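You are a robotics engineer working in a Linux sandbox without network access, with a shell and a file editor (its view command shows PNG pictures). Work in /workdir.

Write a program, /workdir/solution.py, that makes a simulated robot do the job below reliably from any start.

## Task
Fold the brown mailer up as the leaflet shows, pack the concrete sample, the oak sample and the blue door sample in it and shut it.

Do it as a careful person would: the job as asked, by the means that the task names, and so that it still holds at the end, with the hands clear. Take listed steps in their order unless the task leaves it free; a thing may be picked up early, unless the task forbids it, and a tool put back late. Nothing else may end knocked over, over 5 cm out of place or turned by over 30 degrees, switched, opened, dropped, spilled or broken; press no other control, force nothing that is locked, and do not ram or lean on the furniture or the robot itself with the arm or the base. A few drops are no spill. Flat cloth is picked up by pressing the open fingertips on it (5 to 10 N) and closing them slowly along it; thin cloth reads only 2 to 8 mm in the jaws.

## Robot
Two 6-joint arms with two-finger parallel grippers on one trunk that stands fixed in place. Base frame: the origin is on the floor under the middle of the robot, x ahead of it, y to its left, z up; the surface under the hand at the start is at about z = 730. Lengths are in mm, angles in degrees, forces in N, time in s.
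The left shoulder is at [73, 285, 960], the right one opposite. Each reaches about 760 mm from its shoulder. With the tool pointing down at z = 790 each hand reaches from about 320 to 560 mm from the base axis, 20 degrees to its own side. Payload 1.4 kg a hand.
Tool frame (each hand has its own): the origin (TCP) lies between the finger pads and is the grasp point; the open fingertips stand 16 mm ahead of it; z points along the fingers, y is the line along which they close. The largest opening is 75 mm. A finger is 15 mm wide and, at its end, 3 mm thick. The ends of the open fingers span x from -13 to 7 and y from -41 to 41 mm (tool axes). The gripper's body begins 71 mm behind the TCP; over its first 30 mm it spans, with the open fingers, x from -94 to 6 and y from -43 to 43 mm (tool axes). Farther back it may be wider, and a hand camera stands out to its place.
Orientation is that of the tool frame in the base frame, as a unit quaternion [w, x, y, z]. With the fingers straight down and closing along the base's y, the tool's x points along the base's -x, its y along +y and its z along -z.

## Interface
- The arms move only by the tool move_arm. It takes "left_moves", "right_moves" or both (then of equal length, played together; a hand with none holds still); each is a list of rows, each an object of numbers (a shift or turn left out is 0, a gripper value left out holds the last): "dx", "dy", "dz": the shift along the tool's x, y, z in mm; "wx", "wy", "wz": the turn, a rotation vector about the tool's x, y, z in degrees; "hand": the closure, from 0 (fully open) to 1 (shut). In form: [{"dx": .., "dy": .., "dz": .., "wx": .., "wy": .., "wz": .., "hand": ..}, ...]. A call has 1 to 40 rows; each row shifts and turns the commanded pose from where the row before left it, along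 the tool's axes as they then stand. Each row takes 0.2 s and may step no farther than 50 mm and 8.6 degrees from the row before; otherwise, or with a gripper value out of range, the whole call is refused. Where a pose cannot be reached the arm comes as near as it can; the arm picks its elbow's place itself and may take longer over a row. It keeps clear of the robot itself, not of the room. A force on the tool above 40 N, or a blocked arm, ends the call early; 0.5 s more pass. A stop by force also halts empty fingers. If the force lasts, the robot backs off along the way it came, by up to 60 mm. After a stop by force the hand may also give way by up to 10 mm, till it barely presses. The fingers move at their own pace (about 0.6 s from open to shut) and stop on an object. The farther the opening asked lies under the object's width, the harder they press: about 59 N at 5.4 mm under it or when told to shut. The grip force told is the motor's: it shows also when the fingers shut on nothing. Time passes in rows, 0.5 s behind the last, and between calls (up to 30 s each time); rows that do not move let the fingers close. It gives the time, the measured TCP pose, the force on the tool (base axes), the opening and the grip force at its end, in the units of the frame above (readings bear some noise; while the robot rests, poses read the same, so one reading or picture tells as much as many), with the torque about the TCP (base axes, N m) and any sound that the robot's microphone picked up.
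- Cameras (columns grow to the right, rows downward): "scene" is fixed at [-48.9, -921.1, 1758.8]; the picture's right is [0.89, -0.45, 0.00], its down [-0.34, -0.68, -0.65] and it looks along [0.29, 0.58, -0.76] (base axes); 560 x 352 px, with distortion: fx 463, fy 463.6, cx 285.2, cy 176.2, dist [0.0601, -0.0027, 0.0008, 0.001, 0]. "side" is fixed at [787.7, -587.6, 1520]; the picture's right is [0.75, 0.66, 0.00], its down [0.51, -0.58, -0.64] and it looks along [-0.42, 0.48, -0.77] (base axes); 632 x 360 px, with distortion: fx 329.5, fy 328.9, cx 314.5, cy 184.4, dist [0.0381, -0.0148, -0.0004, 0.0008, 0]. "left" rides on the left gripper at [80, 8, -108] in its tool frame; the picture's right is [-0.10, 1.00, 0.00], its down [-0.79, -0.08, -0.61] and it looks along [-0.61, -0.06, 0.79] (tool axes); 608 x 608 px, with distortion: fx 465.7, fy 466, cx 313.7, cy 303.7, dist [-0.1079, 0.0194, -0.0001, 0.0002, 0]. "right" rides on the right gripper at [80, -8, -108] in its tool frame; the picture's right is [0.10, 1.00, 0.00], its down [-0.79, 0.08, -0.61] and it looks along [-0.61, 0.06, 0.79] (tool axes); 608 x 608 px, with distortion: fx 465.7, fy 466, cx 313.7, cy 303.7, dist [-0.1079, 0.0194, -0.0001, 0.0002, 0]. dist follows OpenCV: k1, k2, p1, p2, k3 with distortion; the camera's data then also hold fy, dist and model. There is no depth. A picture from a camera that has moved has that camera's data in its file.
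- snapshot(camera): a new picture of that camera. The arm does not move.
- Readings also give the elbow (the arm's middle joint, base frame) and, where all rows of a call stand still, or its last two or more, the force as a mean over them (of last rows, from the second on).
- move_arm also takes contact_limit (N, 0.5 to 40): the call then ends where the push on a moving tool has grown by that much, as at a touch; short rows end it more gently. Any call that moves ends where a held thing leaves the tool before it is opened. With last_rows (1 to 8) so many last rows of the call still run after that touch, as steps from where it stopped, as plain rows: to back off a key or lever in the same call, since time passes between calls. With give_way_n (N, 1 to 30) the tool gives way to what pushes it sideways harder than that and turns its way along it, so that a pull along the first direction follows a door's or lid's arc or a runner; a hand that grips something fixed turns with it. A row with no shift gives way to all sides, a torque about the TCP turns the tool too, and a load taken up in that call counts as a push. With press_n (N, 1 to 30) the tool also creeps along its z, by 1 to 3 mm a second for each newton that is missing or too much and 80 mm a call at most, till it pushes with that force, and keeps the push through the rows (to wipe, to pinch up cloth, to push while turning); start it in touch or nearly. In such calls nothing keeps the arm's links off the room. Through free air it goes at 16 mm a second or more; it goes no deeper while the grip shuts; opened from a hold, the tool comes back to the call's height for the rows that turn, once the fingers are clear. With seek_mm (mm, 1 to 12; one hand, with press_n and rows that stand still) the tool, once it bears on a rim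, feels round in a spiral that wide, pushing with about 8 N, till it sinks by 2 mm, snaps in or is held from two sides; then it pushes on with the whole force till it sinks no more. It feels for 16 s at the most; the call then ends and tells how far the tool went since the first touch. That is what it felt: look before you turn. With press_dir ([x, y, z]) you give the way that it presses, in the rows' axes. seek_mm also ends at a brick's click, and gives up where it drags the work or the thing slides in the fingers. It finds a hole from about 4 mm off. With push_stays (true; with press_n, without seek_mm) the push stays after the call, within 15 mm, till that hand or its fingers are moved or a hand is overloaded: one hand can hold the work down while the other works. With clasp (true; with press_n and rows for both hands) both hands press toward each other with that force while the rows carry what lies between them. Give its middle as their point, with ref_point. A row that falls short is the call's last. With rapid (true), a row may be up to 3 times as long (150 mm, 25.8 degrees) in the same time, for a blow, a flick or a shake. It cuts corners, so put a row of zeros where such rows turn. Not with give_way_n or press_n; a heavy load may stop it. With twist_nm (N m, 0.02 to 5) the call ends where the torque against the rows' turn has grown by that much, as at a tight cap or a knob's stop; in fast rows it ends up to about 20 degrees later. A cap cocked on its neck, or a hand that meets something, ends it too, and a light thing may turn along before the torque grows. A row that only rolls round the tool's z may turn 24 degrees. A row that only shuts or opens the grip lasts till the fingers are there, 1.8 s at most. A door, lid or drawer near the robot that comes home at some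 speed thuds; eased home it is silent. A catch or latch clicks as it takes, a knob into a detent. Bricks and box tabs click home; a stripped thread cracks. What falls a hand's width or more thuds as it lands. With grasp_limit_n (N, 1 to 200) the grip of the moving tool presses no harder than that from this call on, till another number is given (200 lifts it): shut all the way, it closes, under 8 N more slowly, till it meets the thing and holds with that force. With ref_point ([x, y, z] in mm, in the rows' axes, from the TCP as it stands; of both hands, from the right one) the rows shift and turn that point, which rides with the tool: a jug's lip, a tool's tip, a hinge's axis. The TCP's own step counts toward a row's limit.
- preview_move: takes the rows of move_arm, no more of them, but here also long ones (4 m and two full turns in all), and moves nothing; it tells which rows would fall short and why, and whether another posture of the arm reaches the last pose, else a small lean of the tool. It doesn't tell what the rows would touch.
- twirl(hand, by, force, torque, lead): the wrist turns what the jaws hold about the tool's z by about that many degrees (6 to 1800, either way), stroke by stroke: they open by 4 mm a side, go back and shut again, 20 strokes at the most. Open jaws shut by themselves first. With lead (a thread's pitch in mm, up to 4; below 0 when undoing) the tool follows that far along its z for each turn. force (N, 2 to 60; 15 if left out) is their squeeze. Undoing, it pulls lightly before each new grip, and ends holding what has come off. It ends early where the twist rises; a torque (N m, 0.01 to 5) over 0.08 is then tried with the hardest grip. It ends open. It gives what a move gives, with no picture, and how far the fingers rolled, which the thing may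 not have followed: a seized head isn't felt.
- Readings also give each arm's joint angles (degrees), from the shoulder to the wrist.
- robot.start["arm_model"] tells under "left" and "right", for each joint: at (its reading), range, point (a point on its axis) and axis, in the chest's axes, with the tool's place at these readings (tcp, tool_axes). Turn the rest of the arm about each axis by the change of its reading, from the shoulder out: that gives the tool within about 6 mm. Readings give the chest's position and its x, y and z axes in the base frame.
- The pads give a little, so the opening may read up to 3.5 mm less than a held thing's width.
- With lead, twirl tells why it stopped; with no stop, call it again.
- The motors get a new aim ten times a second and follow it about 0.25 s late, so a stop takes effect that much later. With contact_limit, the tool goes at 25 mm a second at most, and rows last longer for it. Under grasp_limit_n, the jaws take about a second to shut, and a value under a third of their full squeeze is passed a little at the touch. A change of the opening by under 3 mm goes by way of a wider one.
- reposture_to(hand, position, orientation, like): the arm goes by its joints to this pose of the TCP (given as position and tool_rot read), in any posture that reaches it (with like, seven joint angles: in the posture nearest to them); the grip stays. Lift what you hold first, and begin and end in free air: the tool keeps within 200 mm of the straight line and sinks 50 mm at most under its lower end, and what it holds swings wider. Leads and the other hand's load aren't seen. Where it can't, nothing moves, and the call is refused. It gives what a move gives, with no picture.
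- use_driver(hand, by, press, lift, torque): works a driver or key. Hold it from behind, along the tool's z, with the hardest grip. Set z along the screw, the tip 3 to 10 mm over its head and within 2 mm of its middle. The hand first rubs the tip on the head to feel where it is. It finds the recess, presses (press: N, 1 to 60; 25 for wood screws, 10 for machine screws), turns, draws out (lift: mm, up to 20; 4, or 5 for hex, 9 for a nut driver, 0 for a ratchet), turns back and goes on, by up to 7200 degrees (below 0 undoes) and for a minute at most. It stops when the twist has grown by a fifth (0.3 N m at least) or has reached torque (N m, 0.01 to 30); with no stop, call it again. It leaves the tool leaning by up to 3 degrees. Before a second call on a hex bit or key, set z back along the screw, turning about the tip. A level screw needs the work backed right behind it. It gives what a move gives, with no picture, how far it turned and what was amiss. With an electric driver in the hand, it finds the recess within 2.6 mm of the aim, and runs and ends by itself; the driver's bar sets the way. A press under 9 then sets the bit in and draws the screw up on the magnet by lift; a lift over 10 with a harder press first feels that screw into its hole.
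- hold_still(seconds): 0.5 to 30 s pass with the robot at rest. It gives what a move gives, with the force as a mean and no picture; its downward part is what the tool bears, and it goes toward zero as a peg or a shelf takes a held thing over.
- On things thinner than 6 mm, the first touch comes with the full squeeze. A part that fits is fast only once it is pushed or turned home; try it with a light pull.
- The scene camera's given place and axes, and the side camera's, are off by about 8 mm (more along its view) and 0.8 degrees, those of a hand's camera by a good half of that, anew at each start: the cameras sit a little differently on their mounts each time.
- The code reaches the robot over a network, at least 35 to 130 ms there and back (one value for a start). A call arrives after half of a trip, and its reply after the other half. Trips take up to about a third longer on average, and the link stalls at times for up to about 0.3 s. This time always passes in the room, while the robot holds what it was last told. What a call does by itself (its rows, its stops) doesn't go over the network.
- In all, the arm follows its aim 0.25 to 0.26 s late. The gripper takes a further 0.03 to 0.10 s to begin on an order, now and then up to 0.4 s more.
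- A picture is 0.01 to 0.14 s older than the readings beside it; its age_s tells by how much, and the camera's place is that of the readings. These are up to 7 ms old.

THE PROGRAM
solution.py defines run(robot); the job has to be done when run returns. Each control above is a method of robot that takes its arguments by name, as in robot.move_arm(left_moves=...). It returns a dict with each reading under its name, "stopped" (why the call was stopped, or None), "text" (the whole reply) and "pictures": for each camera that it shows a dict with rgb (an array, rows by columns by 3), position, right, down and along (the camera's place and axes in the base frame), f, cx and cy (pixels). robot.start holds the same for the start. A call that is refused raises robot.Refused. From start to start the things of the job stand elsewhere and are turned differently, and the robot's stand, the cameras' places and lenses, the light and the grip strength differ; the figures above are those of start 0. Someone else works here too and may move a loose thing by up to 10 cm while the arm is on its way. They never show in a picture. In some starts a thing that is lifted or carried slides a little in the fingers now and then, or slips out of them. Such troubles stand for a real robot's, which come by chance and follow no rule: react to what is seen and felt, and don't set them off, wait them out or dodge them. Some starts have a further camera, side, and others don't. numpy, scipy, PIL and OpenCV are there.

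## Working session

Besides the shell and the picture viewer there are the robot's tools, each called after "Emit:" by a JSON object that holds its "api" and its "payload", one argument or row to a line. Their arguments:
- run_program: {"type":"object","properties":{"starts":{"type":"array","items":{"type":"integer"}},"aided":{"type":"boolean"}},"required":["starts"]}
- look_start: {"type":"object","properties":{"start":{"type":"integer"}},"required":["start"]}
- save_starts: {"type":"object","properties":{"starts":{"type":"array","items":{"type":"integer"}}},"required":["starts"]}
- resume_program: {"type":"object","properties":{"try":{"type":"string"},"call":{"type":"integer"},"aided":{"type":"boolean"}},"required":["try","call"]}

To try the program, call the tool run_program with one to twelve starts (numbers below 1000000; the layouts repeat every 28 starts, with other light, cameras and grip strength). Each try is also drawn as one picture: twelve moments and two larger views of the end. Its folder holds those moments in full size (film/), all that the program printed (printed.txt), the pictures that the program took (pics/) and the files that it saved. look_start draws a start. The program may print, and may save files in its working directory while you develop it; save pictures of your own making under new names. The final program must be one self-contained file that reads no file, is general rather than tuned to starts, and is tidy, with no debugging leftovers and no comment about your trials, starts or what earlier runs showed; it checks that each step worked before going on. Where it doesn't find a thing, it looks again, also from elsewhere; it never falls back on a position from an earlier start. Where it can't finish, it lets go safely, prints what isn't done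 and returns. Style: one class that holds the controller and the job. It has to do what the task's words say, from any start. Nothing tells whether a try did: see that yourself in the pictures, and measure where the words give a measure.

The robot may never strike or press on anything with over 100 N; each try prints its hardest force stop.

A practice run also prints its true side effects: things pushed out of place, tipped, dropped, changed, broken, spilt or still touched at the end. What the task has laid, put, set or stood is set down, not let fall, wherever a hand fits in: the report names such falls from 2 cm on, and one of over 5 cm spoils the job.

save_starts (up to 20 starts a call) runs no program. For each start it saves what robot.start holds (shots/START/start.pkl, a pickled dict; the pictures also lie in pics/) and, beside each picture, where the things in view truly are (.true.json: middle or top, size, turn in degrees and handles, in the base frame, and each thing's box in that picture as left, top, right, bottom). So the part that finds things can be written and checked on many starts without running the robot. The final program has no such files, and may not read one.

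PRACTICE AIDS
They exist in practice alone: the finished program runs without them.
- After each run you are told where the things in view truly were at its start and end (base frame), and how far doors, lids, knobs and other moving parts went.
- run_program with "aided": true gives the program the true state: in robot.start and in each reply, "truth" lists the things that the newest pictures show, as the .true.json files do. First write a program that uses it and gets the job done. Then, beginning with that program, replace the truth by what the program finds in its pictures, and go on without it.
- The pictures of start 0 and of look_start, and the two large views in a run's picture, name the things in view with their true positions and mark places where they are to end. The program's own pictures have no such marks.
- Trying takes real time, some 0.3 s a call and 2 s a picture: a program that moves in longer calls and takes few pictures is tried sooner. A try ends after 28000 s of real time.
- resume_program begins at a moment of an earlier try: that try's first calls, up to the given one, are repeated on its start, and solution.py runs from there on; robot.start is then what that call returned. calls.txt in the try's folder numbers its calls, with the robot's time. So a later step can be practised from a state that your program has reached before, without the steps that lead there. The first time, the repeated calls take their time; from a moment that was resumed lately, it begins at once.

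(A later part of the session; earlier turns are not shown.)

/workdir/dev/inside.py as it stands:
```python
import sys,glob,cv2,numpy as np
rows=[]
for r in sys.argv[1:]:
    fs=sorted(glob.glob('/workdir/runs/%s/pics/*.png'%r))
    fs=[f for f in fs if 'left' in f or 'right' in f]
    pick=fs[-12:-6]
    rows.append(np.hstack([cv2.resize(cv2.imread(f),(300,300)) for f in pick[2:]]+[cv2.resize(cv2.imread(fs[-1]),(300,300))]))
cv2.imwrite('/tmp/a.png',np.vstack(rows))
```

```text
truly, parts that move: brown mailer left inner wall turns from 90 (shut) to 0 (open) degrees: 0 at the start, 0 to 111.4 on the way, 95.9 at the end; brown mailer left wall top turns from 90 (shut) to 0 (open) degrees: 0 at the start, -0.9 to 98.6 on the way, 83.5 at the end; brown mailer left front ear turns from 90 (shut) to 0 (open) degrees: -0 at the start, -27.9 to 147.8 on the way, 89.5 at the end; brown mailer left outer wall turns from 90 (shut) to 0 (open) degrees: 0 at the start, -0.1 to 90.4 on the way, 89.7 at the end; brown mailer left back ear turns from 90 (shut) to 0 (open) degrees: 0 at the start, -3.6 to 156.9 on the way, 89.6 at the end; brown mailer front wall turns from 90 (shut) to 0 (open) degrees: 0 at the start, 0 to 147.1 on the way, 86.5 at the end; brown mailer left lid wing turns from 90 (shut) to 0 (open) degrees: 0 at the start, 0 to 169.4 on the way, 89.2 at the end; brown mailer back wall turns from 90 (shut) to 0 (open) degrees: -0 at the start, -0 to 91.1 on the way, 91 at the end
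While I tried to move the samples out of the blank's way: stopped in row 8 (left hand): the held thing left the tool; the commanded pose is now the measured one
While I tried to move the mailer: stopped in row 31 (left hand): the force on the tool passed its limit at 40 N (the readings are from after the stop); the commanded pose is now the measured one
While I tried to pack the samples: stopped in row 18 (left hand): the held thing left the tool; the commanded pose is now the measured one
While I tried to pack the samples: the fingers missed the blue sample
The mailer is folded, packed and shut.

start 210: the program ran to its end; ended at 1085 s after 591 calls; force stops 1, the hardest at 40 N; side effects: none; picture: runs/096_start210/film.png
truly, at the start (base frame, mm): brown mailer middle [370.0, -131.0, 731.0], turned -122.0 degrees; concrete sample middle [257.0, 238.0, 738.0], turned -25.0 degrees; brown mailer inside top [373.0, -133.0, 733.0], turned -122.0 degrees; oak sample middle [258.0, 79.0, 738.0], turned 138.0 degrees; blue door sample middle [491.0, 213.0, 738.0], turned 165.0 degrees; brown mailer front wall middle [287.0, -78.0, 731.0], turned to 0.0 degrees (shut 90.0, open 0.0); brown mailer right front ear middle [220.0, -187.0, 731.0], turned to -0.0 degrees (shut 90.0, open 0.0); brown mailer left front ear middle [356.0, 29.0, 731.0], turned to -0.0 degrees (shut 90.0, open 0.0); brown mailer right outer wall middle [295.0, -249.0, 731.0], turned to 0.0 degrees (shut 90.0, open 0.0); brown mailer right wall top middle [274.0, -283.0, 731.0], turned to 0.0 degrees (shut 90.0, open 0.0); brown mailer left outer wall middle [445.0, -12.0, 731.0], turned to 0.0 degrees (shut 90.0, open 0.0); brown mailer back wall middle [453.0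, -183.0, 731.0], turned to -0.0 degrees (shut 90.0, open 0.0); brown mailer left inner wall middle [487.0, 55.0, 731.0], turned to 0.0 degrees (shut 90.0, open 0.0); brown mailer left wall top middle [466.0, 21.0, 731.0], turned to 0.0 degrees (shut 90.0, open 0.0); brown mailer right inner wall middle [253.0, -316.0, 731.0], turned to 0.0 degrees (shut 90.0, open 0.0); brown mailer right back ear middle [383.0, -290.0, 731.0], turned to 0.0 degrees (shut 90.0, open 0.0)
truly, at the end (base frame, mm): brown mailer middle [388.0, -41.0, 731.0], turned -90.0 degrees; concrete sample middle [386.0, -99.0, 741.0], turned -86.0 degrees; brown mailer inside top [392.0, -41.0, 733.0], turned -90.0 degrees; oak sample middle [383.0, 22.0, 741.0], turned -96.0 degrees; blue door sample middle [383.0, -39.0, 741.0], turned 89.0 degrees; brown mailer left wall top middle [387.0, 60.0, 805.0], turned to 82.3 degrees (shut 90.0, open 0.0); brown mailer left front ear middle [351.0, 59.0, 768.0], turned to 89.5 degrees (shut 90.0, open 0.0); brown mailer left lid wing middle [389.0, 51.0, 775.0], turned to 89.9 degrees (shut 90.0, open 0.0); brown mailer right wall top middle [388.0, -141.0, 805.0], turned to 82.5 degrees (shut 90.0, open 0.0); brown mailer left outer wall middle [387.0, 63.0, 768.0], turned to 89.7 degrees (shut 90.0, open 0.0); brown mailer left inner wall middle [387.0, 56.0, 769.0], turned to 97.1 degrees (shut 90.0, open 0.0); brown mailer lid middle [388.0, -41.0, 802.0], turned to 91.2 degrees (shut 90.0, open 0.0); brown mailer left back ear middle [420.0, 60.0, 766.0], turned to 89.6 degrees (shut 90.0, open 0.0); brown mailer right front ear middle [352.0, -141.0, 768.0], turned to 89.5 degrees (shut 90.0, open 0.0); brown mailer front wall middle [324.0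, -41.0, 768.0], turned to 86.1 degrees (shut 90.0, open 0.0); brown mailer tuck flap middle [329.0, -41.0, 767.0], turned to 88.4 degrees (shut 90.0, open 0.0)
truly, parts that move: brown mailer front wall turns from 90 (shut) to 0 (open) degrees: 0 at the start, -0.1 to 147.3 on the way, 86.1 at the end; brown mailer right front ear turns from 90 (shut) to 0 (open) degrees: -0 at the start, -27.9 to 152.3 on the way, 89.5 at the end; brown mailer left front ear turns from 90 (shut) to 0 (open) degrees: -0 at the start, -27.9 to 149.9 on the way, 89.5 at the end; brown mailer right outer wall turns from 90 (shut) to 0 (open) degrees: 0 at the start, -0.1 to 90.4 on the way, 89.7 at the end; brown mailer right wall top turns from 90 (shut) to 0 (open) degrees: 0 at the start, -0.2 to 98.2 on the way, 82.5 at the end; brown mailer left outer wall turns from 90 (shut) to 0 (open) degrees: 0 at the start, -0.1 to 90.3 on the way, 89.7 at the end; brown mailer back wall turns from 90 (shut) to 0 (open) degrees: -0 at the start, -0 to 91.1 on the way, 91 at the end; brown mailer left inner wall turns from 90 (shut) to 0 (open) degrees: 0 at the start, 0 to 112 on the way, 97.1 at the end
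While I tried to move the mailer: stopped in row 28 (left hand): the force on the tool passed its limit at 40 N (the readings are from after the stop); the commanded pose is now the measured one
The mailer is folded, packed and shut.
```

```bash
cd /workdir; python dev/inside.py 096_start203 096_start207 096_start272 && cp /tmp/a.png /tmp/inside096.png; cmp dev/final_e.py solution.py && echo same
for k in "left the tool" "fingers missed" "passed its limit" "slipped off" "rests on something" "over the box"; do echo "$k: $(cat runs/09[36]_*/printed.txt | grep -c "$k") times in $(grep -l "$k" runs/09[36]_*/printed.txt | wc -l) tries"; done
```

```text
same
left the tool: 10 times in 7 tries
fingers missed: 6 times in 6 tries
passed its limit: 8 times in 7 tries
slipped off: 1 times in 1 tries
rests on something: 1 times in 1 tries
over the box: 0 times in 0 tries
```

View /tmp/inside096.png

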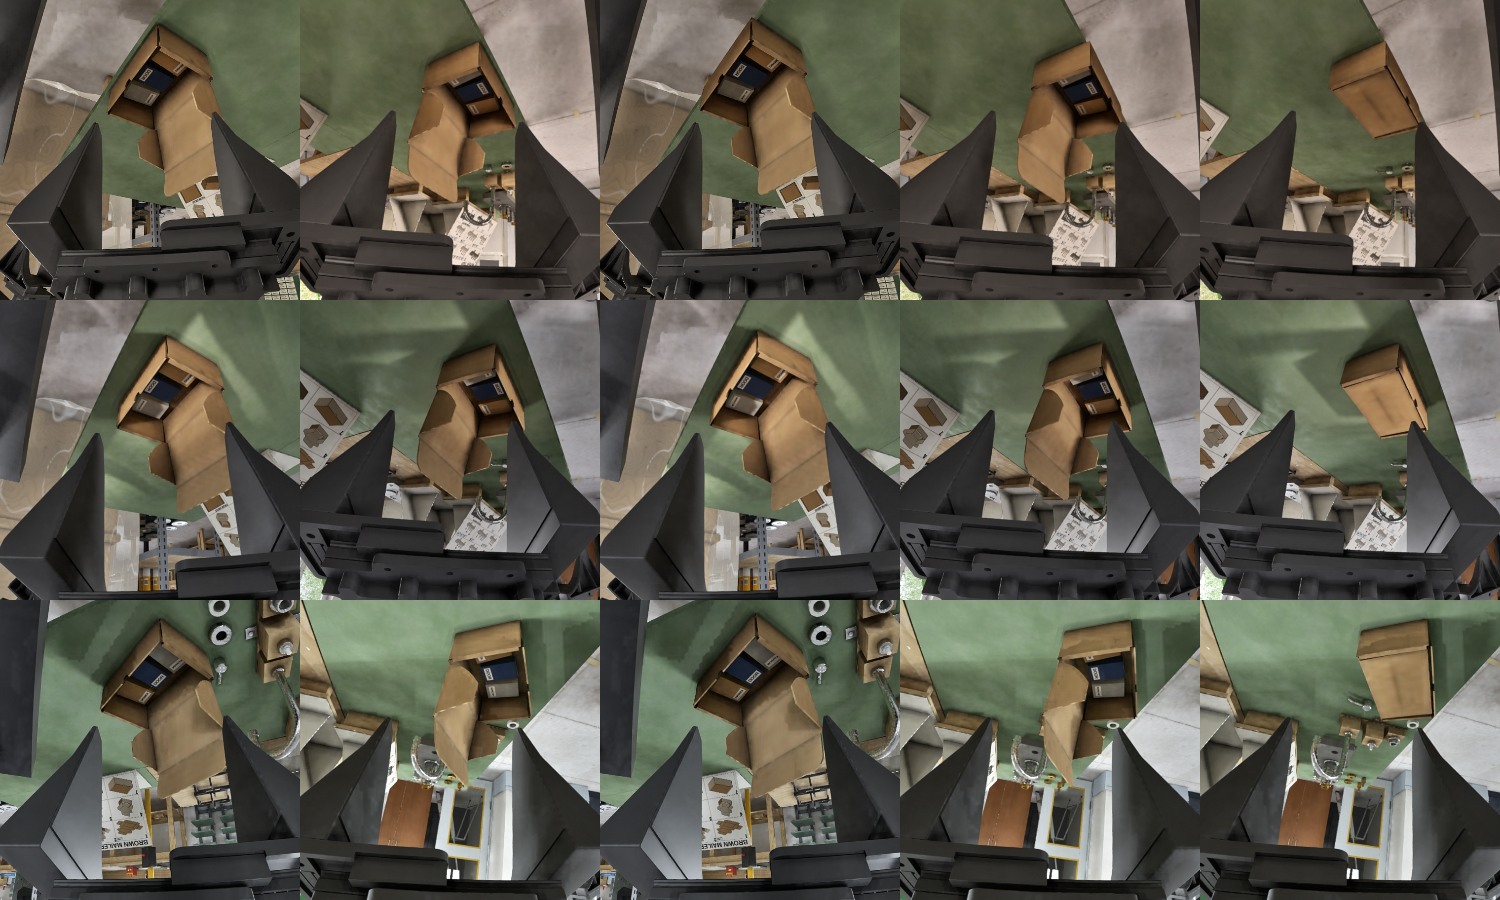

